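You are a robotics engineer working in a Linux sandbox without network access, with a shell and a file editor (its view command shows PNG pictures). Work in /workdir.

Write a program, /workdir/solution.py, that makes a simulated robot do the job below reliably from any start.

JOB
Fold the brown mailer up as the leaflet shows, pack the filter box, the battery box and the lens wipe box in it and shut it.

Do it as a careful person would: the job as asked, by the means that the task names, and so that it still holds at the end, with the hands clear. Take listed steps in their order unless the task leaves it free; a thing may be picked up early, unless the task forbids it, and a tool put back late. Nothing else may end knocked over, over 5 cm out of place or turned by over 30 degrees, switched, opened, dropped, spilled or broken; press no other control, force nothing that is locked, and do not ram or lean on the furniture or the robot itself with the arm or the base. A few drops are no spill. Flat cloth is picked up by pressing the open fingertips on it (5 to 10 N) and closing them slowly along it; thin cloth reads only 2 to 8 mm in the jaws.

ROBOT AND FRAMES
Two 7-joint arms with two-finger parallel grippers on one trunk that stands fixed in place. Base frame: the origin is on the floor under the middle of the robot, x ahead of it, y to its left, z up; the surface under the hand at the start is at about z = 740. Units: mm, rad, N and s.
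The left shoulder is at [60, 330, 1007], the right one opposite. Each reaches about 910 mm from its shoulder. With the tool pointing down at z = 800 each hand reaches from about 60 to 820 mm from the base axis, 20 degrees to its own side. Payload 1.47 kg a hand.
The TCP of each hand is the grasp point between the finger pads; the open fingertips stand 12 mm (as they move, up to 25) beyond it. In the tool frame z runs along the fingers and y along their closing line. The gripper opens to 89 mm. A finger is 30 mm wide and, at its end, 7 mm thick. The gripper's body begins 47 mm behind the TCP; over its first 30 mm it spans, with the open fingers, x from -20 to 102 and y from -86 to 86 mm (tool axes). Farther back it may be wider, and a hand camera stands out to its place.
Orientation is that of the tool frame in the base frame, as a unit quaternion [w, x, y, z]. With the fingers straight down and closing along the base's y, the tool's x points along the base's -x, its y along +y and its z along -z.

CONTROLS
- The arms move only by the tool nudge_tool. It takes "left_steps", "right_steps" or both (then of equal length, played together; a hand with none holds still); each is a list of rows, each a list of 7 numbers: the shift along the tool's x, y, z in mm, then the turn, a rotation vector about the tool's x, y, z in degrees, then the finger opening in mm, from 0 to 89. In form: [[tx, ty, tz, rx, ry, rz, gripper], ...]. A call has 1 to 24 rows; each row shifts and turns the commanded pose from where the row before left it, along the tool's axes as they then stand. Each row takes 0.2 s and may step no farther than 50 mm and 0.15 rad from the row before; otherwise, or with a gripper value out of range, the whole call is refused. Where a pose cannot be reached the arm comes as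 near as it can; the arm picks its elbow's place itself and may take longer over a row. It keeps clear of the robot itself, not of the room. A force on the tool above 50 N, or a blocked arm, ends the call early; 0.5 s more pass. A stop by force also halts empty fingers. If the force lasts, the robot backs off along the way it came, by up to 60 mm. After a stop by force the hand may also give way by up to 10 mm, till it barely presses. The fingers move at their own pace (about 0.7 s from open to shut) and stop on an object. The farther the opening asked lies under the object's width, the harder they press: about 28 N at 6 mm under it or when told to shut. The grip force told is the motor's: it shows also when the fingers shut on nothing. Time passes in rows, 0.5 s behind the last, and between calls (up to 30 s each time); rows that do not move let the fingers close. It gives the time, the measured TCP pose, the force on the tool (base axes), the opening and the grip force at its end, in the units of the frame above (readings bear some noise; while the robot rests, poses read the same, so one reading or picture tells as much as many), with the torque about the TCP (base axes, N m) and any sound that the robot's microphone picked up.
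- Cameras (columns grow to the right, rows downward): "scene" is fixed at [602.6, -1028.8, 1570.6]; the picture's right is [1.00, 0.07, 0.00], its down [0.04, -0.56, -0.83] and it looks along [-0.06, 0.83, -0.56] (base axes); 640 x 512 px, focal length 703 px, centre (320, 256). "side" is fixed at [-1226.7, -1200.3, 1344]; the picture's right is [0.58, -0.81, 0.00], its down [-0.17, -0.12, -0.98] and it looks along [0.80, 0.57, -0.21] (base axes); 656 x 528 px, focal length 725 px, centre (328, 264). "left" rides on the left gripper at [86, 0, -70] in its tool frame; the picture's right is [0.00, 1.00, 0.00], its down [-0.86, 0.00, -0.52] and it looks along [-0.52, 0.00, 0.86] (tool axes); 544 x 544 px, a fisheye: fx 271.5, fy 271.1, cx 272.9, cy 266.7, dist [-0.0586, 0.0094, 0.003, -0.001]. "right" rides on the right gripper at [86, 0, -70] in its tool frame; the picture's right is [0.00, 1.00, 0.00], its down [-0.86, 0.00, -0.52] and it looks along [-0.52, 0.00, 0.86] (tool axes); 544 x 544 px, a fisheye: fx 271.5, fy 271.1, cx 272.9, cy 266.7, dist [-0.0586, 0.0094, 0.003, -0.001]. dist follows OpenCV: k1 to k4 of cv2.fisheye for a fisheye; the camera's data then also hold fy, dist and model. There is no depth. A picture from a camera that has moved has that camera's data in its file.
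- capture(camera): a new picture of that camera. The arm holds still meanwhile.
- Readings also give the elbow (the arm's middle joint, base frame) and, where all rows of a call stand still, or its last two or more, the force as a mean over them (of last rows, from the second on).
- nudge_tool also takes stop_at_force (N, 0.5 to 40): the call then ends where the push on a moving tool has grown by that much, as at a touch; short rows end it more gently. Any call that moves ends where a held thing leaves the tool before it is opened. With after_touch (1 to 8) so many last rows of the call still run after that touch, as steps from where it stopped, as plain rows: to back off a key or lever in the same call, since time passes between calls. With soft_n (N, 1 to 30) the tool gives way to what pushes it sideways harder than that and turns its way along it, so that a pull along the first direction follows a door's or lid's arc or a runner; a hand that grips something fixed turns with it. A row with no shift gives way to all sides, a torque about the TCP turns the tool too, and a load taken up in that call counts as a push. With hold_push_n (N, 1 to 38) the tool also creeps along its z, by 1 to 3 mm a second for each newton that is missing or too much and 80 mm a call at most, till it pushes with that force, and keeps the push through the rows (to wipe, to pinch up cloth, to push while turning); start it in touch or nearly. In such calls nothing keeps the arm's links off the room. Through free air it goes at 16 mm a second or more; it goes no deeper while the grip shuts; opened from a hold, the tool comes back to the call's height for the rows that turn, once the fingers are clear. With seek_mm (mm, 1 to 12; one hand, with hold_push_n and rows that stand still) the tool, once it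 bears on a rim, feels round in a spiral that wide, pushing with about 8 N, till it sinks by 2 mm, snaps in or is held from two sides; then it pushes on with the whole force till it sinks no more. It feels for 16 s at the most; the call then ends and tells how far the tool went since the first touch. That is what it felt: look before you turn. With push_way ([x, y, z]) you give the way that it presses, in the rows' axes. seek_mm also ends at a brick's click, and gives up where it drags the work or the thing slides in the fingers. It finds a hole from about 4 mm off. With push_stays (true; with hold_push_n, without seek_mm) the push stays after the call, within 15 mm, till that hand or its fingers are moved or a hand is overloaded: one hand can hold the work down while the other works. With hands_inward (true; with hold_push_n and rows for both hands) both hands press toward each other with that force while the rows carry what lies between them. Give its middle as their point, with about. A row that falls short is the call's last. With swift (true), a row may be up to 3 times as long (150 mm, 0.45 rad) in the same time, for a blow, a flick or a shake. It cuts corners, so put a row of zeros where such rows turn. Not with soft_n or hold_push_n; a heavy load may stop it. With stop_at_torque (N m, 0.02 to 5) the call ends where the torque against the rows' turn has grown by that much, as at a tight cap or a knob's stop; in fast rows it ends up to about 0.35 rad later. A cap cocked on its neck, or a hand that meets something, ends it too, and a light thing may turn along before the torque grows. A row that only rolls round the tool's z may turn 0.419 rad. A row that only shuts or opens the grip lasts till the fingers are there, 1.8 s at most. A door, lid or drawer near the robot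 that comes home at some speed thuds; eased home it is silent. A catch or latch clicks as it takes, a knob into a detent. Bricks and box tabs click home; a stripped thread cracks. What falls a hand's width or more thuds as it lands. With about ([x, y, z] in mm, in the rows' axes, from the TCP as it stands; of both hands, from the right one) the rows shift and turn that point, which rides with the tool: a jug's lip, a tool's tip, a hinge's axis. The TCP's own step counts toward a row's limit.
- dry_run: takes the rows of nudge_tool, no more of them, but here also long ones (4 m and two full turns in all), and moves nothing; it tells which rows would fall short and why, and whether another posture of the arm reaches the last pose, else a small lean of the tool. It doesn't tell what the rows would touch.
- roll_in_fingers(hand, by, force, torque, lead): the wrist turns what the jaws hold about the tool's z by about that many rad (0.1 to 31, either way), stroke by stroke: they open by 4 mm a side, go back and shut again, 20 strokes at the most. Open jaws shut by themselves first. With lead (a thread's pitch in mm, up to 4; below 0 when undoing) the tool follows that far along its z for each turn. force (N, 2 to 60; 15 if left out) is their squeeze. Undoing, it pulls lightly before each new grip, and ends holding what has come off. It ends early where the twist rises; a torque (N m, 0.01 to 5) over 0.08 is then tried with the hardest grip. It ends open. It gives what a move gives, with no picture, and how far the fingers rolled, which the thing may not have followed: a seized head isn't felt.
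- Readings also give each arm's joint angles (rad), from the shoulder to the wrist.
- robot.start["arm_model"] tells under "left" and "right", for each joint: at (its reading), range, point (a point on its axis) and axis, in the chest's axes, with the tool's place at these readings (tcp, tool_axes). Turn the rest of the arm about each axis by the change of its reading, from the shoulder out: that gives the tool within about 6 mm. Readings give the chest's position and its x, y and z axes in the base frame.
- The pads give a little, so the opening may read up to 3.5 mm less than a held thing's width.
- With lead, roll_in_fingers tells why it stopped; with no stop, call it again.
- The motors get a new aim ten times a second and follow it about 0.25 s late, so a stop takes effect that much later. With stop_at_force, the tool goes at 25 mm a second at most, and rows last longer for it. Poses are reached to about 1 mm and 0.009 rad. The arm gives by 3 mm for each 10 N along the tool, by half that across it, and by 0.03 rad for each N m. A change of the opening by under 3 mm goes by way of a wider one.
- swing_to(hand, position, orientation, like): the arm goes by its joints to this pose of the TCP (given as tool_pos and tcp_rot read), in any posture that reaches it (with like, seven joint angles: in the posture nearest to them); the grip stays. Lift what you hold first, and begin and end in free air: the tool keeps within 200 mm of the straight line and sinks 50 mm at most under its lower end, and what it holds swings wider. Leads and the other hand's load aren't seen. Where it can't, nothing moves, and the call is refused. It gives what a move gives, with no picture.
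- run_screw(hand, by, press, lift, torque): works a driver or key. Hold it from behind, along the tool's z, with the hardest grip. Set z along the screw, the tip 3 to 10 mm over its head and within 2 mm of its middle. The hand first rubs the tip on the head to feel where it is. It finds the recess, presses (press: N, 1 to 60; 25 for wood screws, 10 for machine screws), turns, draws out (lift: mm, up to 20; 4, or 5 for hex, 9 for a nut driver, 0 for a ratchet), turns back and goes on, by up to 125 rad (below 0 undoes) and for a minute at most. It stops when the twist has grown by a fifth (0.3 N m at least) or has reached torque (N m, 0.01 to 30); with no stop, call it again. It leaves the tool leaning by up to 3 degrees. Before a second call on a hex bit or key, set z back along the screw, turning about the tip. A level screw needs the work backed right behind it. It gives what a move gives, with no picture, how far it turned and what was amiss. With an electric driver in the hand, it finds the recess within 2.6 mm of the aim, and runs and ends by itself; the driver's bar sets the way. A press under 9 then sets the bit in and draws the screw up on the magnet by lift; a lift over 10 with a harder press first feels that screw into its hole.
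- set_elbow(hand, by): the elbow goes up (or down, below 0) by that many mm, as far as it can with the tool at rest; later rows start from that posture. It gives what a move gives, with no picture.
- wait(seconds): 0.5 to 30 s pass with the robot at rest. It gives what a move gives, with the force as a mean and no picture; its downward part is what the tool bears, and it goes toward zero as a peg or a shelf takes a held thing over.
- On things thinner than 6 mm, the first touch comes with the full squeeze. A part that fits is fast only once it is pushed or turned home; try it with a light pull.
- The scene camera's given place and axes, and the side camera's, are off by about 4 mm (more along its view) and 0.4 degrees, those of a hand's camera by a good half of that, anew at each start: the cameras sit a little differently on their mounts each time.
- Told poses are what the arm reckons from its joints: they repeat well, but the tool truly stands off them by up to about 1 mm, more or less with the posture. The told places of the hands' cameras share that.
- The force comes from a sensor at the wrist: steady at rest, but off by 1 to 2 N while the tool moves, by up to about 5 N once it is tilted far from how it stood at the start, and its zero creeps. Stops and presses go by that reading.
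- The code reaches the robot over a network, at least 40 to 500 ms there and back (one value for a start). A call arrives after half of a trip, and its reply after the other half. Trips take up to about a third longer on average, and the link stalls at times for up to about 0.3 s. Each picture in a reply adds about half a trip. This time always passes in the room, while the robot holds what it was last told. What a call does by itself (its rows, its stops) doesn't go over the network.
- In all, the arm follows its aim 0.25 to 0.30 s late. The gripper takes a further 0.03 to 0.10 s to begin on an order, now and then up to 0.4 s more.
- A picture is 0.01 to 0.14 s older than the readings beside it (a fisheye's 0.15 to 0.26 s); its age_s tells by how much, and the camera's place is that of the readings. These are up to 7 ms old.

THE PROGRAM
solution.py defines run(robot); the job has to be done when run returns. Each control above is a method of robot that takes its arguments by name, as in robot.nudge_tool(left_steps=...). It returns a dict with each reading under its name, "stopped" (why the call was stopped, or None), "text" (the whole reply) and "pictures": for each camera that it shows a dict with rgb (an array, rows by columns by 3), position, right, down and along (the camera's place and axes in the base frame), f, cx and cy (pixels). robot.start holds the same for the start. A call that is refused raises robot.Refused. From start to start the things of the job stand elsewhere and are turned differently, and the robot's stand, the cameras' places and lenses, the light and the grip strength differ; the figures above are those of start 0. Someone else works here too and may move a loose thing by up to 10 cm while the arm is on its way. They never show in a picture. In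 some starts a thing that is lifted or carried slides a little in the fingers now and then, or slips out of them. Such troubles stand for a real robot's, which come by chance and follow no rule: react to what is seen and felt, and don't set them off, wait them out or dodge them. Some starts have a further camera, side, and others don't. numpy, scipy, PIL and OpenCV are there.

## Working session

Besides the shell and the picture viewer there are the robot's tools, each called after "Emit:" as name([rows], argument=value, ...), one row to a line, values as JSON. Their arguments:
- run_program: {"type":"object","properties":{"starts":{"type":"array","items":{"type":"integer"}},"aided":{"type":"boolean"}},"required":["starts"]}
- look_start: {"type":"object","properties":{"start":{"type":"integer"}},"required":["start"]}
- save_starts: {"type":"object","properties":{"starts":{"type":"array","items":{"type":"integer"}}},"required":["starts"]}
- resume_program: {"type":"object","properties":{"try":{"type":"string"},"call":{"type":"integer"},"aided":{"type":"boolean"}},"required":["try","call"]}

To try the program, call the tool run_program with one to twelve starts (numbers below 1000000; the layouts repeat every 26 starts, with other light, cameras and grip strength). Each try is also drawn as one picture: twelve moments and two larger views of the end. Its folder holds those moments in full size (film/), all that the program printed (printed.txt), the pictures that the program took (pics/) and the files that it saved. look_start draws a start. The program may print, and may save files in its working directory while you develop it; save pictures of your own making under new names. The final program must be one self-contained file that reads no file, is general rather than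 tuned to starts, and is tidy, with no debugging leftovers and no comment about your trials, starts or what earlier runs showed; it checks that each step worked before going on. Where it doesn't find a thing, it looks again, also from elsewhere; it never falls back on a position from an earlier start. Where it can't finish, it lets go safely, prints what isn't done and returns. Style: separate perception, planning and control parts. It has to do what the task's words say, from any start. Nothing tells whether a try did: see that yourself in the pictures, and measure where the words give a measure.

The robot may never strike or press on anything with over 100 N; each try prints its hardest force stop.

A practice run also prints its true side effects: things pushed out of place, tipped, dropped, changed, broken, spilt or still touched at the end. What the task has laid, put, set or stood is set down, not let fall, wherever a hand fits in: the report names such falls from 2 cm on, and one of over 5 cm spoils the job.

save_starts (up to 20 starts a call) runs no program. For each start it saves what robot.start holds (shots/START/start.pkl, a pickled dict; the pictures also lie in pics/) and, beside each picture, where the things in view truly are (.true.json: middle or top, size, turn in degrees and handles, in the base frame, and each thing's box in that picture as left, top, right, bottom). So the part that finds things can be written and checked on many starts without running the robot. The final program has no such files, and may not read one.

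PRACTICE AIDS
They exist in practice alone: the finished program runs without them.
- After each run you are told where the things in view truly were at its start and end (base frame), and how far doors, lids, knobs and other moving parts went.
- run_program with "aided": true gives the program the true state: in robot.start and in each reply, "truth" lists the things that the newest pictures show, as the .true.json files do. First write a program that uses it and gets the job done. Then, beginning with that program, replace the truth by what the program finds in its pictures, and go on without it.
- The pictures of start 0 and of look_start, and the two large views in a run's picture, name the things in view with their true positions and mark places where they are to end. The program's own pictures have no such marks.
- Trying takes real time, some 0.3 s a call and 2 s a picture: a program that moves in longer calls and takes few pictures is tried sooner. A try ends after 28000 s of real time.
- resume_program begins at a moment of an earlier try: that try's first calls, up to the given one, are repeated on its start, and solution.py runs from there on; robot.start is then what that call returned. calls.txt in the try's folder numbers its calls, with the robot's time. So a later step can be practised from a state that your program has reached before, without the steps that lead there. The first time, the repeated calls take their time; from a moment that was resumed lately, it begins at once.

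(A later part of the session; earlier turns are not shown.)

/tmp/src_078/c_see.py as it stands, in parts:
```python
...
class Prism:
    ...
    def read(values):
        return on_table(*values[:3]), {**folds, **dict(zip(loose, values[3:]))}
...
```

View /workdir/runs/083_start133/film.png

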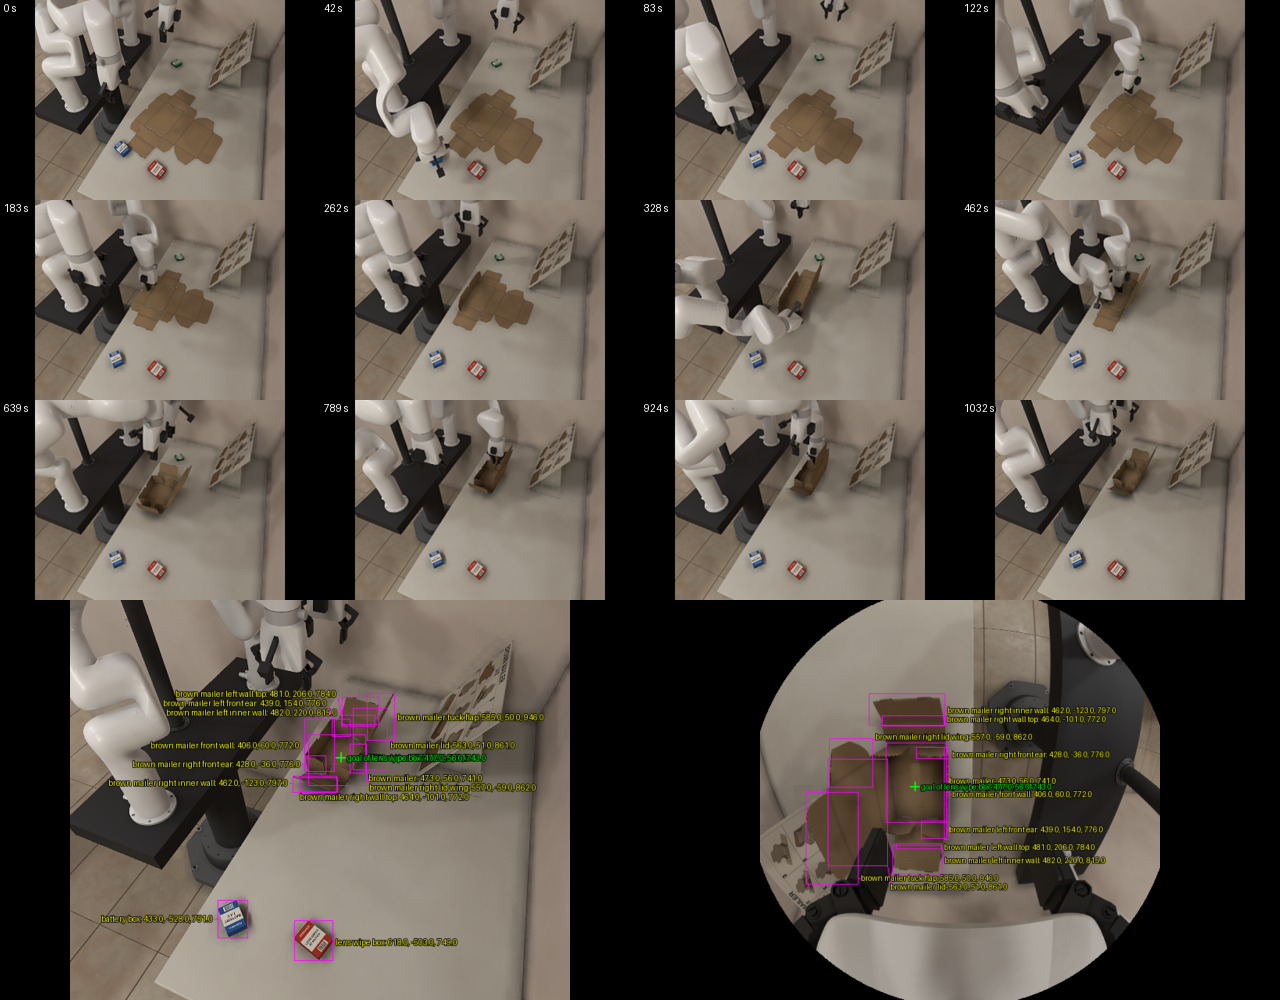

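```bash
cd /workdir && cat > /tmp/ov.py <<'E'
import sys,glob,re
for d in sorted(sum([glob.glob('runs/%s_start*/log.txt'%r.zfill(3)) for r in sys.argv[1:]],[])):
    L=open(d).read().split('\n'); pos=None
    for i,l in enumerate(L):
        m=re.search(r'~=(\S+)',l)
        if ' square ' in l:
            out=[]; p0=pos; p=pos
            for k in L[i:i+12]:
                mm=re.search(r'~=(\S+)',k)
                if mm: p=mm.group(1)
                if re.search(r' (touched|held|over|eased) ',k): out.append(re.sub(r'^ *\S+ #\d+ ','',k).split('|')[0].strip()+(' '+' '.join(re.findall(r'(?:L.e|Rout|Rin|Rtop)=\S+',k)) if (' over' in k or 'held' in k) else ''))
                if ' eased' in k: break
            print(d[5:-8],p0,'->',p,' ; '.join(out[1:]))
            break
        if m: pos=m.group(1)
E
python3 /tmp/ov.py 83 82 81 80 79 77 76 75 | cut -c1-260
```

```text
076_start100 513,-26,741_y-89 -> 513,-26,741_y-89 held [-97.9  -3.3  74.6] [ 0.2 -0.9 11. ] Lbe=84 Lfe=86 ; over [0.7 0.2 3.2] Lbe=86 Lfe=88 Rin=116 Rout=90 Rtop=11 ; eased [-0.6  0.8  4.6]
076_start101 486,-27,741_y-88 -> 487,-26,741_y-88 held [-98.9  -2.5  74. ] [ 0.6 -1.7 10.6]  ; over [0.4 0.6 1.4] Lbe=85 Lfe=87 Rin=120 Rout=90 Rtop=10 ; eased [ 0.9 -0.1  4.5]
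076_start103 494,-20,741_y-86 -> 494,-19,741_y-86 held [-98.3  -3.5  75. ] [-0.1 -0.8 11.1] Lbe=82 ; over [-0.2 -0.1  2.6] Lbe=84 Lfe=88 Rin=123 Rout=90 Rtop=11 ; eased [0.2 0.6 4.5]
076_start108 549,-6,741_y-84 -> 549,-6,741_y-84 held [-97.4  -3.7  74.9] [ 0.6 -1.7 11.6] Lbe=84 Lfe=87 ; over [-0.7  0.7  2.6] Lbe=85 Lfe=88 Rin=122 Rout=90 Rtop=10 ; eased [-0.2 -0.2  5. ]
076_start111 504,-29,741_y-87 -> 504,-28,741_y-87 held [-97.4  -1.5  73.9] [0.3 0.9 9.6] Lfe=88 ; over [-0.4  0.2  2. ] Lbe=85 Rin=115 Rout=90 Rtop=13 ; eased [0.3 0.8 4.3]
077_start112 500,-25,741_y-89 -> 500,-25,741_y-89 held [-97.6  -2.4  74.1] [-0.3 -1.2 10. ] Lbe=84 ; over [-0.4 -0.1  1.8] Lbe=86 Lfe=86 Rin=121 Rout=90 Rtop=9 ; eased [0.4 0.6 4.5]
077_start113 501,-25,741_y-90 -> 501,-25,741_y-90 held [-99.3  -4.4  74.7] [ 0.5 -1.2 10.6] Lbe=84 ; over [-0.2 -0.6  1.1] Lfe=89 Rin=118 Rout=90 Rtop=10 ; eased [-0.8  0.3  4. ]
077_start114 494,-29,741_y-89 -> 494,-29,741_y-89 held [-98.9  -2.5  75. ] [ 0.6 -0.7 10.8] Lbe=82 Lfe=86 ; over [0.3 0.5 1.8] Lbe=83 Lfe=87 Rin=119 Rout=90 Rtop=11 ; eased [0.7 0.3 4.7]
077_start115 553,-36,741_y-87 -> 553,-36,741_y-87 held [-98.2  -3.3  74.3] [-1.5 -1.  11.2] Lfe=85 ; over [ 0.6 -0.6  2.8] Lbe=84 Lfe=87 Rin=118 Rout=90 Rtop=11 ; eased [-0.3  1.   5.3]
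077_start116 487,-26,741_y-88 -> 487,-25,741_y-88 held [-97.4  -3.   75.2] [ 0.8 -1.3 11.6]  ; over [-0.8  0.2  2.5] Rin=119 Rout=90 Rtop=10 ; eased [ 0.4 -0.5  3.5]
077_start118 508,-21,741_y-85 -> 507,-21,741_y-85 held [-96.6  -1.8  73.4] [ 0.4  0.2 10.5]  ; over [1.8 0.8 3.9] Rin=119 Rout=90 Rtop=10 ; eased [0.3 0.2 4.4]
077_start119 508,-26,741_y-87 -> 508,-26,741_y-87 held [-97.1  -0.8  72.1] [ 0.8 -0.4 11.2]  ; over [-1.3  1.4  2.8] Rin=118 Rout=90 Rtop=12 ; eased [0.4 0.4 4.4]
077_start120 485,-29,741_y-90 -> 485,-28,741_y-90 held [-98.1  -2.1  73.6] [-0.2 -1.  10.7]  ; over [-1.1 -0.   1.7] Lbe=84 Lfe=88 Rin=123 Rout=90 Rtop=10 ; eased [0.8 0.3 4.4]
077_start121 516,-27,741_y-91 -> 516,-27,741_y-91 held [-99.4  -3.1  74.5] [-0.1 -2.  11.3] Lbe=84 Lfe=84 ; over [-0.4  0.3  2.6] Lfe=85 Rin=120 Rout=89 Rtop=11 ; eased [-1.3 -0.1  4.2]
080_start126 509,-26,741_y-88 -> 509,-26,741_y-88 held [-97.5  -1.1  72.6] [ 0.3 -1.4 10.8]  ; over [0.2 0.6 3. ] Rin=118 Rout=90 Rtop=11 ; eased [0.4 0.4 3.6]
083_start133 466,-106,741_y-89 -> 472,50,741_y-93 held [-99.   -4.4  70.8] [ 0.7 -1.2  9.4] Lbe=87 Lfe=88 ; over [ 0.1 -0.2  0. ] Lbe=88 Lfe=89 Rout=36 ; eased [ 0.6  0.1 -0.2]
083_start135 496,-49,741_y-88 -> 496,-49,741_y-88 held [-99.3  -3.2  74. ] [-0.4 -1.5 10.6] Lbe=88 ; over [ 1.  -0.3  4.7] Lbe=89 Rin=118 Rout=90 Rtop=11 ; eased [0.1 0.6 4.5]
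083_start136 488,-28,741_y-86 -> 488,-27,742_y-85 held [-97.6  -2.2  74.9] [-0.9 -1.7 11.8]  ; over [1.2 1.3 2.7] Lbe=88 Rin=119 Rout=90 Rtop=12 ; eased [0.9 0.  4.7]
083_start137 508,-31,741_y-87 -> 508,-31,741_y-87 held [-97.4  -3.2  74.8] [-0.8 -1.3 11.3] Lbe=89 ; over [-0.5  0.   1.9] Rin=121 Rout=90 Rtop=12 ; eased [-0.9  0.5  4.6]
083_start138 496,-25,741_y-88 -> 496,-25,741_y-88 held [-98.1  -2.8  73.5] [-0.6 -2.  10.1] Lfe=90 ; over [ 3.2 -0.8  5.4] Lbe=90 Lfe=92 Rin=122 Rout=91 Rtop=12 ; eased [-0.6  0.4  3.6]
083_start139 499,-24,741_y-90 -> 499,-24,741_y-90 held [-98.3  -1.1  74.5] [-1.3 -0.9 11.2] Lfe=89 ; over [-1.5  2.   2.5] Lfe=90 Rin=119 Rout=90 Rtop=10 ; eased [0.4 1.  4.8]
083_start140 492,-27,741_y-90 -> 492,-27,741_y-90 held [-98.4  -2.9  74.2] [ 0.7 -1.7 11.7] Lbe=88 Lfe=90 ; over [-0.6  1.7  2.4] Rin=118 Rout=90 Rtop=10 ; eased [ 0.3 -0.1  5.2]
083_start142 485,-28,741_y-88 -> 485,-28,741_y-88 held [-96.8  -1.3  74. ] [-1.3 -0.6 12. ] Lbe=89 Lfe=89 ; over [-0.8  0.5  2.4] Lfe=90 Rin=121 Rout=90 Rtop=10 ; eased [0.2 0.5 2.9]
083_start145 505,-24,741_y-88 -> 506,-24,741_y-88 held [-98.1  -2.1  72.5] [-0.8 -1.3 11.1] Lbe=88 Lfe=89 ; over [0.7 0.8 1.7] Rin=118 Rout=90 Rtop=11 ; eased [0.2 0.2 4.9]
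083_start146 485,-24,741_y-91 -> 485,-24,741_y-91 held [-98.2  -3.3  75.3] [-0.6 -1.6 11.6] Lbe=88 Lfe=90 ; over [-1.8 -1.   3. ] Rin=119 Rout=90 Rtop=10 ; eased [0.6 0.3 4.3]
```

```bash
cd /workdir && cat src/b_model.py | head -70
```

```text
# ---------------------------------------------------------------------------
# Models: the mailer, the gripper, the arm
# ---------------------------------------------------------------------------
# The mailer's frame lies on the table under the middle of its floor: x toward its
# right side wall, y toward its lid.

TABLE_TOP = 740.0
OPEN = 89.0
LEVER = 200.0  # weighs a turn in rad against a shift in mm
CARD = 3.0
MID = CARD / 2
FLOOR_X, FLOOR_Y = 98.3, 61.5
EAR_X, EAR_END = 95.0, 151.5
ROLL_X, INNER_X, INNER_END = 161.5, 168.3, 229.5
LID_Y, TUCK_Y, TUCK_END = 124.4, 244.2, 301.0
WING_X, WING_END = 87.0, 141.0
RIM = 66.2

Item = namedtuple("Item", "width length height")
ITEMS = {"battery box": Item(44.0, 64.0, 22.0), "lens wipe box": Item(48.0, 68.0, 18.0),
         "filter box": Item(54.0, 54.0, 17.0)}


def mirrored(points):
    return [(-x, y) for x, y in reversed(points)]


def build_panels():
    """name: (parent, point on the crease, its axis, outline when flat)."""
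    notch = [(11 * cos(a), -LID_Y + 11 * sin(a)) for a in (180, 135, 90, 45, 0)]
    tuck = [(83, TUCK_Y), (83, 283), (80.5, 292), (74, 298.5), (65, TUCK_END)]
    panels = {
        "floor": (None, None, None, [(-FLOOR_X, -FLOOR_Y), (FLOOR_X, -FLOOR_Y),
                                     (FLOOR_X, FLOOR_Y), (-FLOOR_X, FLOOR_Y)]),
        "front": ("floor", (0, -FLOOR_Y), -X, [(-EAR_X, -FLOOR_Y), (-EAR_X, -LID_Y), *notch,
                                               (EAR_X, -LID_Y), (EAR_X, -FLOOR_Y)]),
        "back": ("floor", (0, FLOOR_Y), X, [(-EAR_X, FLOOR_Y), (EAR_X, FLOOR_Y),
                                            (EAR_X, LID_Y), (-EAR_X, LID_Y)]),
        "lid": ("back", (0, LID_Y), X, [(-WING_X, LID_Y), (WING_X, LID_Y),
                                        (WING_X, TUCK_Y), (-WING_X, TUCK_Y)]),
        "tuck": ("lid", (0, TUCK_Y), X, tuck + mirrored(tuck)),
    }
    ear = [(EAR_X, 63.5), (148, 64), (EAR_END, 68), (EAR_END, 107), (127, 120), (EAR_X, 123)]
    wing = [(WING_X, 126), (100, 129), (112, 138), (124, 152), (WING_END, 180),
            (WING_END, 219), (WING_X, 237)]
    right = {
        "back ear": ("back", EAR_X, ear),
        "front ear": ("front", EAR_X, [(x, -y) for x, y in reversed(ear)]),
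        "wing": ("lid", WING_X, wing),
        "outer": ("floor", FLOOR_X, [(FLOOR_X, -62.5), (ROLL_X, -62.5), (ROLL_X, 62.5), (FLOOR_X, 62.5)]),
        "top": ("{} outer", ROLL_X, [(ROLL_X, -58.5), (INNER_X, -58.5), (INNER_X, 58.5), (ROLL_X, 58.5)]),
        "inner": ("{} top", INNER_X, [(INNER_X, -58.5), (INNER_END, -55.3), (INNER_END, 55.3), (INNER_X, 58.5)]),
    }
    for hand, s in SIDE.items():
        for name, (parent, x, outline) in right.items():
            panels[f"{hand} {name}"] = (parent.format(hand), (s * x, 0), -s * Y,
                                        outline if s > 0 else mirrored(outline))
    return panels


PANELS = build_panels()


def panel_pose(name, folds):
    """The motion that takes a panel from flat to where these crease angles put it."""
    parent, point, axis, _ = PANELS[name]
    if parent is None:
        return np.eye(4)
    return panel_pose(parent, folds) @ about(vec(*point, MID), axis, folds.get(name, 0.0))
```

```bash
cd /workdir && sed -n 1,250p src/c_see.py
```

```text
# ---------------------------------------------------------------------------
# Perception
# ---------------------------------------------------------------------------

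MAILER = "mailer"
# Weights of red, green and blue that bring a thing out against the table.
TINTS = {MAILER: (1.0, 0.0, -1.0), "lens wipe box": (1.0, -1.0, 0.0),
         "battery box": (-1.0, 0.0, 1.0), "filter box": (-1.0, 1.0, 0.0)}
CAMERA_PLAY = vec(2.5, 2.5, 4.0, 0.25, 0.25, 0.25)
GRAIN = 4.0
LEFT_LIMIT = 420.0


class Area(namedtuple("Area", "x0 x1 y0 y1")):
    """A level rectangle; its maps have a row for each x and a column for each y."""

    def points(self, z=TABLE_TOP, step=GRAIN):
        x, y = np.meshgrid(np.arange(self.x0, self.x1, step), np.arange(self.y0, self.y1, step), indexing="ij")
        return np.dstack([x, y, np.full(x.shape, z)])

    def look_up(self, image, points):
        cells = np.round((points[..., :2] - (self.x0, self.y0)) / GRAIN).astype(int)
        cells = np.clip(cells, 0, np.array(image.shape) - 1)
        return image[cells[..., 0], cells[..., 1]]

    def drawn(self, outlines):
        """A map that is 1 inside these polygons."""
        image = np.zeros(self.points().shape[:2], np.float32)
        for outline in outlines:
            cells = (np.asarray(outline)[:, 1::-1] - (self.y0, self.x0)) / GRAIN
            cv2.fillPoly(image, [np.round(16 * cells).astype(np.int32)], 1.0, shift=4)
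        return image


TABLE = Area(120.0, 1080.0, -720.0, 720.0)


class Lens:
    """Where a hand camera stands and how it draws."""

    def __init__(self, picture):
        self.place = np.array(picture["position"], float)
        self.axes = np.array([picture["right"], picture["down"], picture["along"]], float)
        self.focal = vec(picture["f"], picture.get("fy", picture["f"]))
        self.centre = vec(picture["cx"], picture["cy"])
        self.bend = [*picture["dist"][::-1], 1.0] if picture.get("model") == "fisheye" else None

    def project(self, points, error):
        """Pixels of points, for a camera that sits askew by error (a shift in mm, a turn in degrees)."""
        seen = (points - self.place) @ self.axes.T
        seen = seen + error[:3] + np.cross(np.radians(error[3:]), seen)
        off_axis = np.hypot(seen[..., 0], seen[..., 1]) + 1e-9
        angle = np.minimum(np.arctan2(off_axis, seen[..., 2]), 1.5)
        radius = np.tan(angle) if self.bend is None else angle * np.polyval(self.bend, angle ** 2)
        return self.centre + self.focal * seen[..., :2] * (radius / off_axis)[..., None]


def sample(image, pixels):
    pixels = np.asarray(pixels, np.float32)
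    return cv2.remap(image, pixels[..., 0], pixels[..., 1], cv2.INTER_LINEAR)


class View:
    """A picture from a hand with open fingers, its colours given as multiples of the table's."""

    def __init__(self, picture, error):
        self.lens, self.error = Lens(picture), error
        rgb = np.asarray(picture["rgb"], np.float32) + 2.0
        pixels = np.dstack(np.indices(rgb.shape[:2])[::-1])
        across, down = np.moveaxis((pixels - self.lens.centre) / self.lens.focal, 2, 0)
        fingers = (down > 0.14) & (np.abs(across) > 0.27) | (down > 0.5)
        self.clear = ((np.hypot(across, down) < 1.02) & ~fingers).astype(np.float32)
        spots = self.project(Area(200, 950, -560, 460).points(step=10))
        colours = sample(rgb, spots)[sample(self.clear, spots) > 0.99]
        self.rgb = rgb / np.median(colours[colours[:, 2] >= np.percentile(colours[:, 2], 65)], axis=0)

    def project(self, points):
        return self.lens.project(points, self.error)

    def past(self, parts):
        """The view without what these parts hide."""
        view = copy.copy(self)
        view.clear = self.clear * (1 - cv2.dilate(silhouette(self, parts), np.ones((3, 3), np.uint8)))
        return view

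    def tint(self, thing):
        return cv2.GaussianBlur(self.rgb @ np.float32(TINTS[thing]), (0, 0), 0.7)

    def mask(self, thing):
        """The pixels that have a thing's colour."""
        rgb = cv2.GaussianBlur(self.rgb, (0, 0), 0.9)
        red, green, blue = np.moveaxis(np.log(rgb), 2, 0)
        found = {MAILER: (red - blue > 0.25) & (green - blue > 0.4 * (red - blue)) & (red > green),
                 "lens wipe box": (red - green > 0.45) & (green - blue < 0.3 * (red - blue)),
                 "battery box": (blue - red > 0.4) & (blue > green),
                 "filter box": (green - red > 0.25) & (green > blue)}[thing]
        return (found & (rgb.max(axis=2) > 0.2)).astype(np.float32)


def top_view(views, layer, z=TABLE_TOP):
    """A layer of the views laid on a level plane, and where any of them sees that plane."""
    points, total, weight = TABLE.points(z), 0.0, 0.0
    for view in views:
        pixels = view.project(points)
        nearness = (300 / np.linalg.norm(points - view.lens.place, axis=2)) ** 6 * (sample(view.clear, pixels) > 0.99)
        total, weight = total + nearness * sample(layer(view), pixels), weight + nearness
    return (total / (weight + 1e-12)).astype(np.float32), weight > 0


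class Prism:
    """A flat part: its faces, and points along its edges with the ways that those run."""

    def __init__(self, outline, height, spacing):
        def line(a, b):
            return np.linspace(a, b, max(2, round(np.linalg.norm(b - a) / spacing) + 1))
        corners = [vec(*corner, 0) for corner in outline]
        low = [line(a, b) for a, b in zip(corners, corners[1:] + corners[:1])]
        high = [edge + height * Z for edge in low]
        posts = [line(corner, corner + height * Z) for corner in corners] if height > spacing else []
        self.faces = [np.vstack(low), np.vstack(high)] + [np.vstack([a, b[::-1]]) for a, b in zip(low, high)]
        self.points = np.vstack([(edge[1:] + edge[:-1]) / 2 for edge in low + high + posts])
        self.ways = np.vstack([[unit(edge[1] - edge[0])] * (len(edge) - 1) for edge in low + high + posts])


PANEL_PRISMS = {name: Prism(panel[3], CARD, 6.0) for name, panel in PANELS.items()}


def rectangle(width, length):
    return [(-width / 2, -length / 2), (width / 2, -length / 2), (width / 2, length / 2), (-width / 2, length / 2)]


def mailer_parts(frame, folds):
    return [(prism, frame @ panel_pose(name, folds)) for name, prism in PANEL_PRISMS.items()]


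def silhouette(view, parts, zoom=1):
    """An image that is 1 where a view would show these parts (prism, pose)."""
    image = np.zeros(zoom * np.array(view.clear.shape), np.float32)
    for prism, place in parts:
        pixels = (view.project(carry(place, np.vstack(prism.faces))) + 0.5) * zoom - 0.5
        for face in np.split(np.round(16 * pixels).astype(np.int32), np.cumsum([len(f) for f in prism.faces[:-1]])):
            cv2.fillPoly(image, [face], 1.0, shift=4)
    return image


Edges = namedtuple("Edges", "part point normal found sought")


def find_edges(view, tint, parts, reach):
    """Looks across the parts' outline, this many pixels either way, for where their tint ends."""
    zoom = 3
    cover = silhouette(view, parts, zoom)
    part = np.concatenate([[i] * len(prism.points) for i, (prism, _) in enumerate(parts)])
    point = np.vstack([prism.points for prism, _ in parts])
    pixels = view.project(np.vstack([carry(place, prism.points) for prism, place in parts]))
    along = view.project(np.vstack([carry(place, prism.points + prism.ways) for prism, place in parts])) - pixels
    along /= np.linalg.norm(along, axis=1, keepdims=True) + 1e-9
    normal = along[:, ::-1] * (1, -1)

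    def across(offsets):
        return pixels[:, None] + normal[:, None] * np.asarray(offsets)[:, None]

    def covered(offsets):
        return sample(cover, (across(offsets) + 0.5) * zoom - 0.5)
    normal *= np.where(covered([1.5]) > covered([-1.5]), -1.0, 1.0)
    offsets = np.arange(-reach - 2.5, reach + 2.6, 0.5)
    outline = (covered([0.6, 2, 4]).max(axis=1) < 0.5) & (covered([-1.5, -3]).min(axis=1) > 0.5)
    outline &= sample(view.clear, across(offsets[[0, -1]])).min(axis=1) > 0.99
    profile = sum(sample(tint, across(offsets) + k * along[:, None]) for k in (-1.5, 0, 1.5)) / 3
    fall = profile[:, :-4] - profile[:, 4:]
    best = 3 + np.argmax(fall[:, 3:-3], axis=1)
    near = np.maximum(np.take_along_axis(fall, best[:, None] + np.arange(-3, 4), axis=1), 1e-6) ** 2
    offset = offsets[best + 2] + 0.5 * (near @ np.arange(-3, 4)) / near.sum(axis=1)
    inside, outside = np.take_along_axis(profile, best[:, None] + (-2, 6), axis=1).T
    good = outline & (inside - outside > 0.06) & (outside < 0.55 * inside)
    return Edges(part[good], point[good], normal[good], (pixels + normal * offset[:, None])[good], int(outline.sum()))


Fit = namedtuple("Fit", "values share count")


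def fit_outline(views, thing, build, guess, spread, reaches=(18, 11, 6, 4, 4), calibrate=False):
    """Adjusts the values that build(values) makes a thing's parts of, until its outline meets the pictures.

    The outline is sought within each of the reaches in turn. With calibrate, the errors of the views' cameras
    are adjusted as well. The fit's share tells how much of the outline was then found in its place."""
    errors = list({id(view.error): view.error for view in views}.values()) if calibrate else []
    prior = np.concatenate([guess, [0.0], *[np.zeros(6)] * len(errors)])
    spreads = np.concatenate([spread, [0.5], *[CAMERA_PLAY] * len(errors)])
    state = np.concatenate([guess, [0.0], *errors])
    tints, count = [view.tint(thing) for view in views], len(guess)

    def misses(state, found):
        for k, error in enumerate(errors):
            error[:] = state[count + 1 + 6 * k:][:6]
        places = np.array([place for _, place in build(state[:count])])
        gaps = []
        for view, edges in zip(views, found):
            points = np.einsum("nij,nj->ni", places[edges.part, :3, :3], edges.point) + places[edges.part, :3, 3]
            gaps.append(np.sum((view.project(points) - edges.found) * edges.normal, axis=1) + state[count])
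        return np.concatenate(gaps)
    for reach in reaches:
        parts = build(state[:count])
        scales = [view.lens.focal[0] / np.linalg.norm(parts[0][1][:3, 3] - view.lens.place) for view in views]
        found = [find_edges(view, tint, parts, max(2, round(reach * scale)))
                 for view, tint, scale in zip(views, tints, scales)]
        for _ in range(4):
            gaps = misses(state, found)
            slopes = np.column_stack([(misses(state + 0.01 * k, found) - gaps) / 0.01 for k in np.eye(len(state))])
            trust = 1 / (1 + (gaps / max(0.5, 0.25 * reach * max(scales))) ** 2)
            state = state - np.linalg.solve(slopes.T @ (trust[:, None] * slopes) + np.diag(spreads ** -2.0),
                                            slopes.T @ (trust * gaps) + (state - prior) / spreads ** 2)
    met = int(np.sum(np.abs(misses(state, found)) < 1.5))
    return Fit(state[:count], met / max(1, sum(edges.sought for edges in found)), met)


def on_table(x, y, yaw):
    return flat_pose(x, y, yaw, TABLE_TOP)


def fit_mailer(views, frame, folds, loose=(), **options):
    """The mailer's frame and folds near the given ones, and the fit. Only the loose creases are measured."""
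    def read(values):
        return on_table(*values[:3]), {**folds, **dict(zip(loose, values[3:]))}
    guess = [*frame[:2, 3], yaw_of(frame), *(folds.get(name, 0.0) for name in loose)]
    fit = fit_outline(views, MAILER, lambda values: mailer_parts(*read(values)), guess,
                      [30, 30, 15] + [8] * len(loose), **options)
    return (*read(fit.values), fit)


def mismatch(views, masks, parts):
    return sum(float(np.sum(view.clear * np.abs(silhouette(view, parts) - mask))) for view, mask in zip(views, masks))


def shift_search(views, masks, frame, folds):
    """The frame near this one in which the mailer best covers what is brown."""
    points = np.vstack([carry(place, prism.points[::7]) for prism, place in mailer_parts(np.eye(4), folds)])
    frames = [frame @ flat_pose(x, y, turn, 0) for x in range(-135, 136, 15) for y in range(-135, 136, 15)
              for turn in range(-32, 33, 8)]
    placed = np.array([carry(m, points) for m in frames])
    scores = sum(sample(view.clear * (2 * mask - 1), view.project(placed)).sum(axis=1)
                 for view, mask in zip(views, masks))
    likely = [frames[i] for i in np.argsort(-scores)[:30]]
    return min(likely, key=lambda m: mismatch(views, masks, mailer_parts(m, folds)))


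def measure_mailer(views, frame, before, expected):
    """The mailer's frame and folds after a step that was to bring some creases to the expected angles. Or None."""
    masks = [view.mask(MAILER) for view in views]
    for moved in (False, True):
```

```bash
cd /workdir && cat dev/pics.py dev/state.py dev/x7.py dev/x8.py dev/x0.py dev/build.sh; sed -n 70,121p src/b_model.py
```

```text
exec(open('/workdir/dev/view.py').read())
def pics(run):
    o=[]
    with open(f'/workdir/runs/{run}/pics.pkl','rb') as f:
        while True:
            try: o.append(pickle.load(f))
            except EOFError: return o
def view_of(p): return View(p['pic'],p['err'][p['hand']].copy())
def over(v,parts,thing=None):
    im=np.clip(v.rgb*180,0,255).astype(np.uint8)[...,::-1].copy()
    if thing: im[v.mask(thing)>0]=(0,255,255)
    im[v.clear==0]=im[v.clear==0]//2+40
    for pr,pl in parts:
        for u in v.project(carry(pl,pr.points)): cv2.circle(im,tuple(int(round(k)) for k in u),0,(255,0,255),-1)
    return im
def sheet(ims,k=3):
    ims=list(ims)
    while len(ims)%k: ims.append(0*ims[0])
    cv2.imwrite('/workdir/pics/a.png',np.vstack([np.hstack(ims[i:i+k]) for i in range(0,len(ims),k)]))
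"""state.py RUN CALL -> prints a restore() for experiments, with what the job knew after that call"""
import pickle,sys,numpy as np
f=open(f'/workdir/runs/{sys.argv[1]}/pics.pkl','rb'); ps=[]
while True:
    try: ps.append(pickle.load(f))
    except EOFError: break
p=next((p for p in ps if p['call']>int(sys.argv[2])),ps[-1])
print(f'''
def restore(robot):
    job=Job(robot)
    job.frame=np.array({np.round(p['frame'],6).tolist()})
    job.folds={ {k:round(float(v),1) for k,v in p['folds'].items()} }
    job.errors={{h:np.array(e) for h,e in { {h:np.round(e,3).tolist() for h,e in p['err'].items()} }.items()}}
    return job
''')

def restore(robot):
    job=Job(robot)
    job.frame=np.array([[0.029491, 0.999565, 0.0, 507.901577], [-0.999565, 0.029491, 0.0, -23.814125], [0.0, 0.0, 1.0, 740.0], [0.0, 0.0, 0.0, 1.0]])
    job.folds={'front': 79.6, 'right front ear': 14.5, 'back': 75.9, 'right back ear': 16.7, 'lid': 1.2}
    job.errors={h:np.array(e) for h,e in {'left': [-1.328, 1.166, -2.666, -0.078, -0.404, 0.198], 'right': [-0.706, -0.706, -2.978, 0.189, 0.039, 0.086]}.items()}
    return job
def run(robot):
    job=restore(robot)
    job.ears(); job.sides(); job.rolls()

def restore(robot):
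    job=Job(robot)
    job.frame=np.array([[0.042423, 0.9991, 0.0, 509.439151], [-0.9991, 0.042423, 0.0, -23.261336], [0.0, 0.0, 1.0, 740.0], [0.0, 0.0, 0.0, 1.0]])
    job.folds={'front': 90.1, 'right front ear': 90.0, 'back': 90.6, 'right back ear': 90.0, 'lid': -0.2, 'left front ear': 90.0, 'left back ear': 91.1, 'right outer': 89.1, 'right top': 88.7, 'right inner': 90.0, 'left outer': 4.7, 'left top': -23.9, 'left inner': 59.9}
    job.errors={h:np.array(e) for h,e in {'left': [-1.328, 1.166, -2.666, -0.078, -0.404, 0.198], 'right': [-0.706, -0.706, -2.978, 0.189, 0.039, 0.086]}.items()}
    return job
def run(robot):
    job=restore(robot); hand='left'
    ears = {f"{hand} {wall} ear": 90 for wall in END}
    expected = {**dict.fromkeys(END, 88), **ears, **roll_folds(hand, 90, 90, 90)}
    job.achieve(f"{hand} side wall", expected, {f"{hand} outer": 80, f"{hand} inner": 70}, job.roll, hand)
#!/bin/bash
# build.sh [experiment]  -> solution.py   (no argument: the clean program, notes stripped)
cd /workdir
if [ -z "$1" ]; then cat src/[a-z]_*.py | grep -v "self\.note(" > solution.py; else cat src/[a-z]_*.py dev/hook.py dev/$1.py > solution.py; fi
python3 -c "compile(open('/workdir/solution.py').read(),'s','exec')"
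    return panel_pose(parent, folds) @ about(vec(*point, MID), axis, folds.get(name, 0.0))


def tip_reach(opening):
    """How far the fingertips stand beyond the TCP."""
    return math.sqrt(55.0 ** 2 - (opening / 2 - 9.0) ** 2) - 30.0


def finger_thickness(above_tip):
    return 7.0 + 0.42 * above_tip


class Arm:
    """Kinematics of one arm, in the base frame."""

    def __init__(self, start, hand):
        model = start["arm_model"][hand]
        chest = pose(start["chest position"], np.array(start["chest axes"], float).T)
        self.zero = np.array(model["at"])
        self.low, self.high = np.array(model["range"]).T
        self.points = carry(chest, model["point"])
        self.axes = np.array([unit(chest[:3, :3] @ a) for a in model["axis"]])
        turn = Rotation.from_matrix(np.array(model["tool_axes"]).T).as_matrix()
        self.tool = chest @ pose(model["tcp"], turn)

    def forward(self, joints):
        """The tool's pose, the joints' places and their axes."""
        m, points, axes = np.eye(4), [], []
        for point, axis, turn in zip(self.points, self.axes, np.degrees(joints - self.zero)):
            points.append(m[:3, :3] @ point + m[:3, 3])
            axes.append(m[:3, :3] @ axis)
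            m = m @ about(point, axis, turn)
        return m @ self.tool, np.array(points), np.array(axes)

    def reach(self, joints):
        """The tool's pose, the joints' places, and how the joints move the tool."""
        tool, points, axes = self.forward(joints)
        return tool, points, np.vstack([np.cross(axes, tool[:3, 3] - points).T, LEVER * axes.T])

    def solve(self, goal, joints, rounds=40):
        """The nearest joint angles that reach a pose, and by how much they miss it."""
        joints = np.array(joints, float)
        for _ in range(rounds):
            tool, _, jac = self.reach(joints)
            miss = np.r_[goal[:3, 3] - tool[:3, 3], LEVER * rotvec(goal[:3, :3] @ tool[:3, :3].T)]
            if np.linalg.norm(miss) < 0.3:
                break
            step = jac.T @ np.linalg.solve(jac @ jac.T + 25 * np.eye(6), miss)
            joints = np.clip(joints + step * min(1.0, 0.4 / np.abs(step).max()), self.low, self.high)
        return joints, float(np.linalg.norm(miss))
```

```bash
cd /workdir && sed -n 246,359p src/c_see.py; cat dev/view.py; python3 dev/state.py 083_start133 226
```

```text
def measure_mailer(views, frame, before, expected):
    """The mailer's frame and folds after a step that was to bring some creases to the expected angles. Or None."""
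    masks = [view.mask(MAILER) for view in views]
    for moved in (False, True):
        folds = {**before, **expected}
        guess = shift_search(views, masks, frame, folds) if moved else frame
        guess, folds, fit = fit_mailer(views, guess, folds, list(folds))
        for name in expected:
            unbent = before.get(name, 0.0)
            options = [{**folds, name: angle} for angle in (folds[name], (folds[name] + unbent) / 2, unbent)]
            costs = [mismatch(views, masks, mailer_parts(guess, option)) for option in options]
            if min(costs) < costs[0] - 120:
                guess, folds, fit = fit_mailer(views, guess, options[int(np.argmin(costs))], list(folds))
        if fit.share > 0.8 and fit.count > 100:
            return guess, folds
    return None


def find_blank(views):
    """The frame of the flat blank, or None. Fitting its outline also tells how the cameras sit."""
    brown, seen = top_view(views, lambda view: view.mask(MAILER))
    patch, best = Area(-328, 329, -328, 329), (-math.inf,)
    for turn in range(0, 360, 4):
        inside = patch.drawn([carry(on_table(0, 0, turn), prism.faces[0]) for prism in PANEL_PRISMS.values()])
        pattern = 2 * inside - cv2.dilate(inside, np.ones((7, 7), np.uint8))
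        score = cv2.filter2D((2 * brown - 1) * seen, -1, pattern, borderType=cv2.BORDER_CONSTANT)
        row, column = np.unravel_index(np.argmax(score), score.shape)
        best = max(best, (float(score[row, column]), TABLE.x0 + GRAIN * row, TABLE.y0 + GRAIN * column, turn))
    frame, _, fit = fit_mailer(views, on_table(*best[1:]), {}, calibrate=True)
    return frame if fit.share > 0.6 and fit.count > 150 else None


Lying = namedtuple("Lying", "frame size share")


def in_full_view(view, parts):
    shape = silhouette(view, parts) > 0
    return shape.any() and view.clear[shape].mean() > 0.97


def colour_patch(views, name, z):
    """The points of a level plane where the largest patch of an item's colour shows, or None."""
    colour, _ = top_view(views, lambda view: view.mask(name), z)
    amount = cv2.boxFilter(colour, -1, (19, 19), normalize=False) * GRAIN ** 2
    points = TABLE.points()[..., :2]
    densest = points[amount >= 0.95 * amount.max()].mean(axis=0)
    spots = points[(colour > 0.4) & (np.linalg.norm(points - densest, axis=2) < 62)]
    return spots if amount.max() >= 300 and len(spots) >= 10 else None


def find_item(views, name, floor=TABLE_TOP, wholly=True):
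    """How an item lies on a level at that height, or None. It may lie on any of its faces."""
    flat, best = ITEMS[name], None
    spots = colour_patch(views, name, floor + 0.7 * flat.height)
    if spots is None:
        return None
    middle, _, turn = cv2.minAreaRect(np.float32(spots))
    for size in (flat, Item(flat.height, flat.length, flat.width), Item(flat.height, flat.width, flat.length)):
        prism = Prism(rectangle(size.width, size.length), size.height, 3.0)

        def build(values):
            return [(prism, flat_pose(*values, floor))]
        for more in (0, 90, 45, 135):
            fit = fit_outline(views, name, build, [*middle, turn + more], [30, 30, 30], (14, 9, 5, 3, 2))
            share = fit.share - 0.15 * (size != flat)
            if best is None or share > best.share:
                if not wholly or any(in_full_view(view, build(fit.values)) for view in views):
                    best = Lying(flat_pose(*fit.values, floor), size, share)
            if more and best and best.share > 0.7:
                return best
    return best if best and best.share > 0.5 else None


Room = namedtuple("Room", "edge within leaflet")


def distances(mask):
    """How far each cell of a map is from the nearest one that is set."""
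    return GRAIN * cv2.distanceTransform((mask < 0.5).astype(np.uint8), cv2.DIST_L2, 5)


def straight_edges(colour, usable):
    """The rows of a map along which its colour changes from one row to the next."""
    change = np.linalg.norm(np.roll(colour, 1, axis=0) - np.roll(colour, -1, axis=0), axis=2)
    line = vec(*(np.median(row[use]) if use.sum() > 35 else 0.0 for row, use in zip(change, usable)))
    return np.flatnonzero((line > 0.1) & (line >= np.roll(line, 1)) & (line >= np.roll(line, -1)))


def find_room(views, blank, items):
    """The table's front edge, and maps of how far a place is within the table and from the leaflet. Or None."""
    (red, seen), (green, _), (blue, _) = (top_view(views, lambda view: np.log(view.rgb[..., k])) for k in range(3))
    colour = cv2.GaussianBlur(np.dstack([green, 3 * (red - blue), 3 * (red - green)]), (0, 0), 1.0)
    x, y, _ = np.moveaxis(TABLE.points(), 2, 0)
    from_blank = distances(TABLE.drawn([carry(blank, prism.faces[0]) for prism in PANEL_PRISMS.values()]))
    from_items = np.min([np.hypot(x - item.frame[0, 3], y - item.frame[1, 3]) for item in items], axis=0)
    usable = (from_blank > 16) & (from_items > 70) & (distances(~seen) > 12)
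    before_all = x < min(blank[0, 3], *(item.frame[0, 3] for item in items))
    fronts = x[straight_edges(colour, usable & before_all & (y > -450) & (y < 300)), 0]
    if not len(fronts):
        return None
    edge = float(fronts.max())
    ends = y[0, straight_edges(colour.transpose(1, 0, 2), (usable & (x > edge + 20) & (y < -440)).T)]
    brown = top_view(views, lambda view: view.mask(MAILER))[0] * ((from_blank > 12) & (x > edge + 300) & (y > -150))
    drawings = cv2.morphologyEx((brown > 0.5).astype(np.uint8), cv2.MORPH_OPEN, np.ones((3, 3), np.uint8)) > 0
    leaflet = np.zeros(seen.shape, np.float32)
    if drawings.any():
        spots = np.column_stack([x[drawings], y[drawings]])
        with_all_behind = np.vstack([spots, spots + (400, 0), spots + (0, 400)])
        leaflet = TABLE.drawn([cv2.convexHull(np.float32(with_all_behind))[:, 0]])
    table = seen & (x > edge) & (y > ends.max(initial=TABLE.y0)) & (y < LEFT_LIMIT)
    return Room(edge, distances(~table), np.minimum(distances(leaflet), 1000.0) - 30.0)


"""offline clearance model and drawing"""
import sys,pickle; sys.path.insert(0,'/workdir/dev')
exec(''.join(open('/workdir/src/'+f).read() for f in ('a_geom.py','b_model.py','c_see.py','d_plan.py')))
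np.set_printoptions(suppress=True,precision=1,linewidth=170)
from scipy.spatial import ConvexHull, cKDTree
def boxp(x0,x1,y0,y1,z0,z1): return np.array([[x,y,z] for x in(x0,x1) for y in(y0,y1) for z in(z0,z1)],float)
def grip_parts(w):
    t=tip_reach(w); P={}
    for s in(-1,1):
        h=w/2
        P['fin%d'%s]=np.vstack([boxp(-15,15,h,h+7,t-1,t),boxp(-16,16,h,h+23,t-38,t-37)])*[1,s,1]
        P['kn%d'%s]=np.vstack([boxp(-16,16,h+2,h+23,t-40,t-38),boxp(-14,14,h+10,h+33,t-67,t-56)])*[1,s,1]
        P['lk%d'%s]=np.vstack([boxp(-8,8,h+20,h+46-4*w/89,t-67,t-60),boxp(-8,8,30,45+20*w/89,-95,-85)])*[1,s,1]
    P['body']=np.vstack([boxp(-20,28,-42,42,-48,-47),boxp(-30,34,-50,50,-90,-89),boxp(-37,37,-38,38,-150,-149)])
    P['cam']=np.array([[x,y,z] for x,z in((76,-76),(102,-61),(114,-85),(88,-100)) for y in(-16,16)],float)
    P['arm']=np.array([[x,y,z] for x,z in((38,-115),(38,-126),(86,-98),(82,-88)) for y in(-8,8)],float)
    P['box']=boxp(-58,-30,-17,17,-120,-77)
    P['wrist']=np.array([[42*cos(a),42*sin(a),z] for a in range(0,360,45) for z in(-150,-290)])
    return P
_c={}
def hull_pts(V,d=4):
    H=ConvexHull(V); out=[]
    for s in H.simplices:
        a,b,c=V[s]; n=int(max(np.linalg.norm(a-b),np.linalg.norm(a-c),np.linalg.norm(b-c))/d)+1
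        i,j=np.meshgrid(np.arange(n+1),np.arange(n+1)); m=i+j<=n
        out.append(a+(b-a)*(i[m]/n)[:,None]+(c-a)*(j[m]/n)[:,None])
    o=np.vstack(out); return o[np.unique((o/d*1.3).round(),axis=0,return_index=True)[1]]
def grip_cloud(w):
    k=round(w/2)
    if k not in _c:
        P=grip_parts(2*k); L=[(n,hull_pts(v,2.5 if n[:3]=='fin' else 5)) for n,v in P.items()]
        _c[k]=(np.vstack([p for n,p in L]),np.array([n for n,p in L for _ in p]))
    return _c[k]
_p={}
def panel_pts(n):
    if n not in _p:
        o=np.array(PANELS[n][3],np.float32); lo,hi=o.min(0),o.max(0)
        G=[(x,y,MID) for x in np.linspace(lo[0],hi[0],int((hi[0]-lo[0])/3)+2) for y in np.linspace(lo[1],hi[1],int((hi[1]-lo[1])/3)+2) if cv2.pointPolygonTest(o,(float(x),float(y)),True)>-0.5]
        _p[n]=np.array(G)
    return _p[n]
def clear(tools,folds,lim=8):
    """tools: [(T,w)] in mailer frame -> {pair: distance} under lim"""
    res={}; C=[]
    for i,(T,w) in enumerate(tools):
        p,l=grip_cloud(w); q=carry(T,p); C.append((q,l)); tr=cKDTree(q)
        for part in set(l):
            z=q[l==part,2].min()
            if z<lim and part[:3]!='fin': res[f'{i}{part}-table']=z
        for n in PANELS:
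            d,j=tr.query(carry(panel_pose(n,folds),panel_pts(n)),distance_upper_bound=lim+1.5)
            m=np.isfinite(d)
            for dd,jj in zip(d[m],j[m]):
                k=f'{i}{l[jj]}-{n}'; res[k]=min(res.get(k,99),dd-1.5)
    if len(C)==2:
        d,j=cKDTree(C[0][0]).query(C[1][0]); k=d.argmin()
        if d[k]<40: res[f'HH {C[0][1][j[k]]}-{C[1][1][k]}']=d[k]
    return res
def draw(tools,folds,views=((0,0),(90,0),(0,89.9),(35,30)),S=0.9,size=420,ctr=(0,30,110)):
    F=[]
    for n in PANELS:
        o=np.array(PANELS[n][3],float); F.append((carry(panel_pose(n,folds),np.c_[o,np.full(len(o),MID)]),(90,140,190),1))
    for i,(T,w) in enumerate(tools):
        for n,v in grip_parts(w).items():
            q=carry(T,v)
            for s in ConvexHull(v).simplices: F.append((q[s],((200,120,120),(120,190,120))[i] if n in('body','wrist') else (90,90,90),0))
    ims=[]
    for az,el in views:
        R=spin(X,el)@spin(Z,-az); im=np.full((size,size,3),255,np.uint8)
        G=[((q-ctr)@R.T,c,e) for q,c,e in F]
        if el==0: cv2.line(im,(0,int(size/2+ctr[2]*S)),(size,int(size/2+ctr[2]*S)),(0,0,0))
        for q,c,e in sorted(G,key=lambda g:-g[0][:,1].mean()):
            n=np.cross(q[1]-q[0],q[2]-q[0]); sh=0.65+0.35*abs(n@unit(vec(.3,-.8,.5)))/(np.linalg.norm(n)+1e-9)
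            uv=(np.c_[q[:,0],-q[:,2]]*S+size/2).astype(np.int32); cv2.fillPoly(im,[uv],tuple(x*sh for x in c))
        for q,c,e in G:
            if e: cv2.polylines(im,[(np.c_[q[:,0],-q[:,2]]*S+size/2).astype(np.int32)],True,(0,0,160),1)
        ims.append(im)
    return np.hstack(ims)
def start(s): return pickle.load(open(f'/workdir/shots/{s}/start.pkl','rb'))
def show(res): return ' '.join(f'{k}:{v:.0f}' for k,v in sorted(res.items(),key=lambda x:x[1]))
S8=start(8); ARM={h:Arm(S8,h) for h in HANDS}; M8=flat_pose(519.3,-2.6,-87.8,740)
def feas(h,poses,M=M8,verbose=False):
    P=[M@p for p in poses]; P=[upright(P[0],740+CRUISE)]+P
    j,c=best_posture(ARM[h],P)
    if j is None: print(h,'no posture'); return
    np.set_printoptions(precision=2); J=[]; q=j
    for g in steps_along(P):
        q,m=ARM[h].solve(g,q); J.append(np.r_[q,np.linalg.svd(ARM[h].reach(q)[2],compute_uv=False)[-1],ARM[h].forward(q)[1][2:,1].max()])
    J=np.array(J); print(h,'cost %.2f'%c,'min',J.min(0),'max',J.max(0))
    if verbose: print(J)
    np.set_printoptions(precision=1)

def restore(robot):
    job=Job(robot)
    job.frame=np.array([[0.019186, 0.999816, 0.0, 465.83391], [-0.999816, 0.019186, 0.0, -104.647108], [0.0, 0.0, 1.0, 740.0], [0.0, 0.0, 0.0, 1.0]])
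    job.folds={'front': 71.4, 'right front ear': 91.3, 'back': 69.7, 'right back ear': 91.1, 'lid': 0.1, 'left front ear': 94.3, 'left back ear': 91.7, 'right outer': 44.1, 'right top': 4.7, 'right inner': 23.7, 'left outer': 43.9, 'left top': 2.8, 'left inner': 25.0}
    job.errors={h:np.array(e) for h,e in {'left': [-2.497, -1.114, 4.986, 0.117, -0.207, 0.17], 'right': [-0.662, -0.105, -0.928, -0.033, -0.005, 0.125]}.items()}
    return job
```

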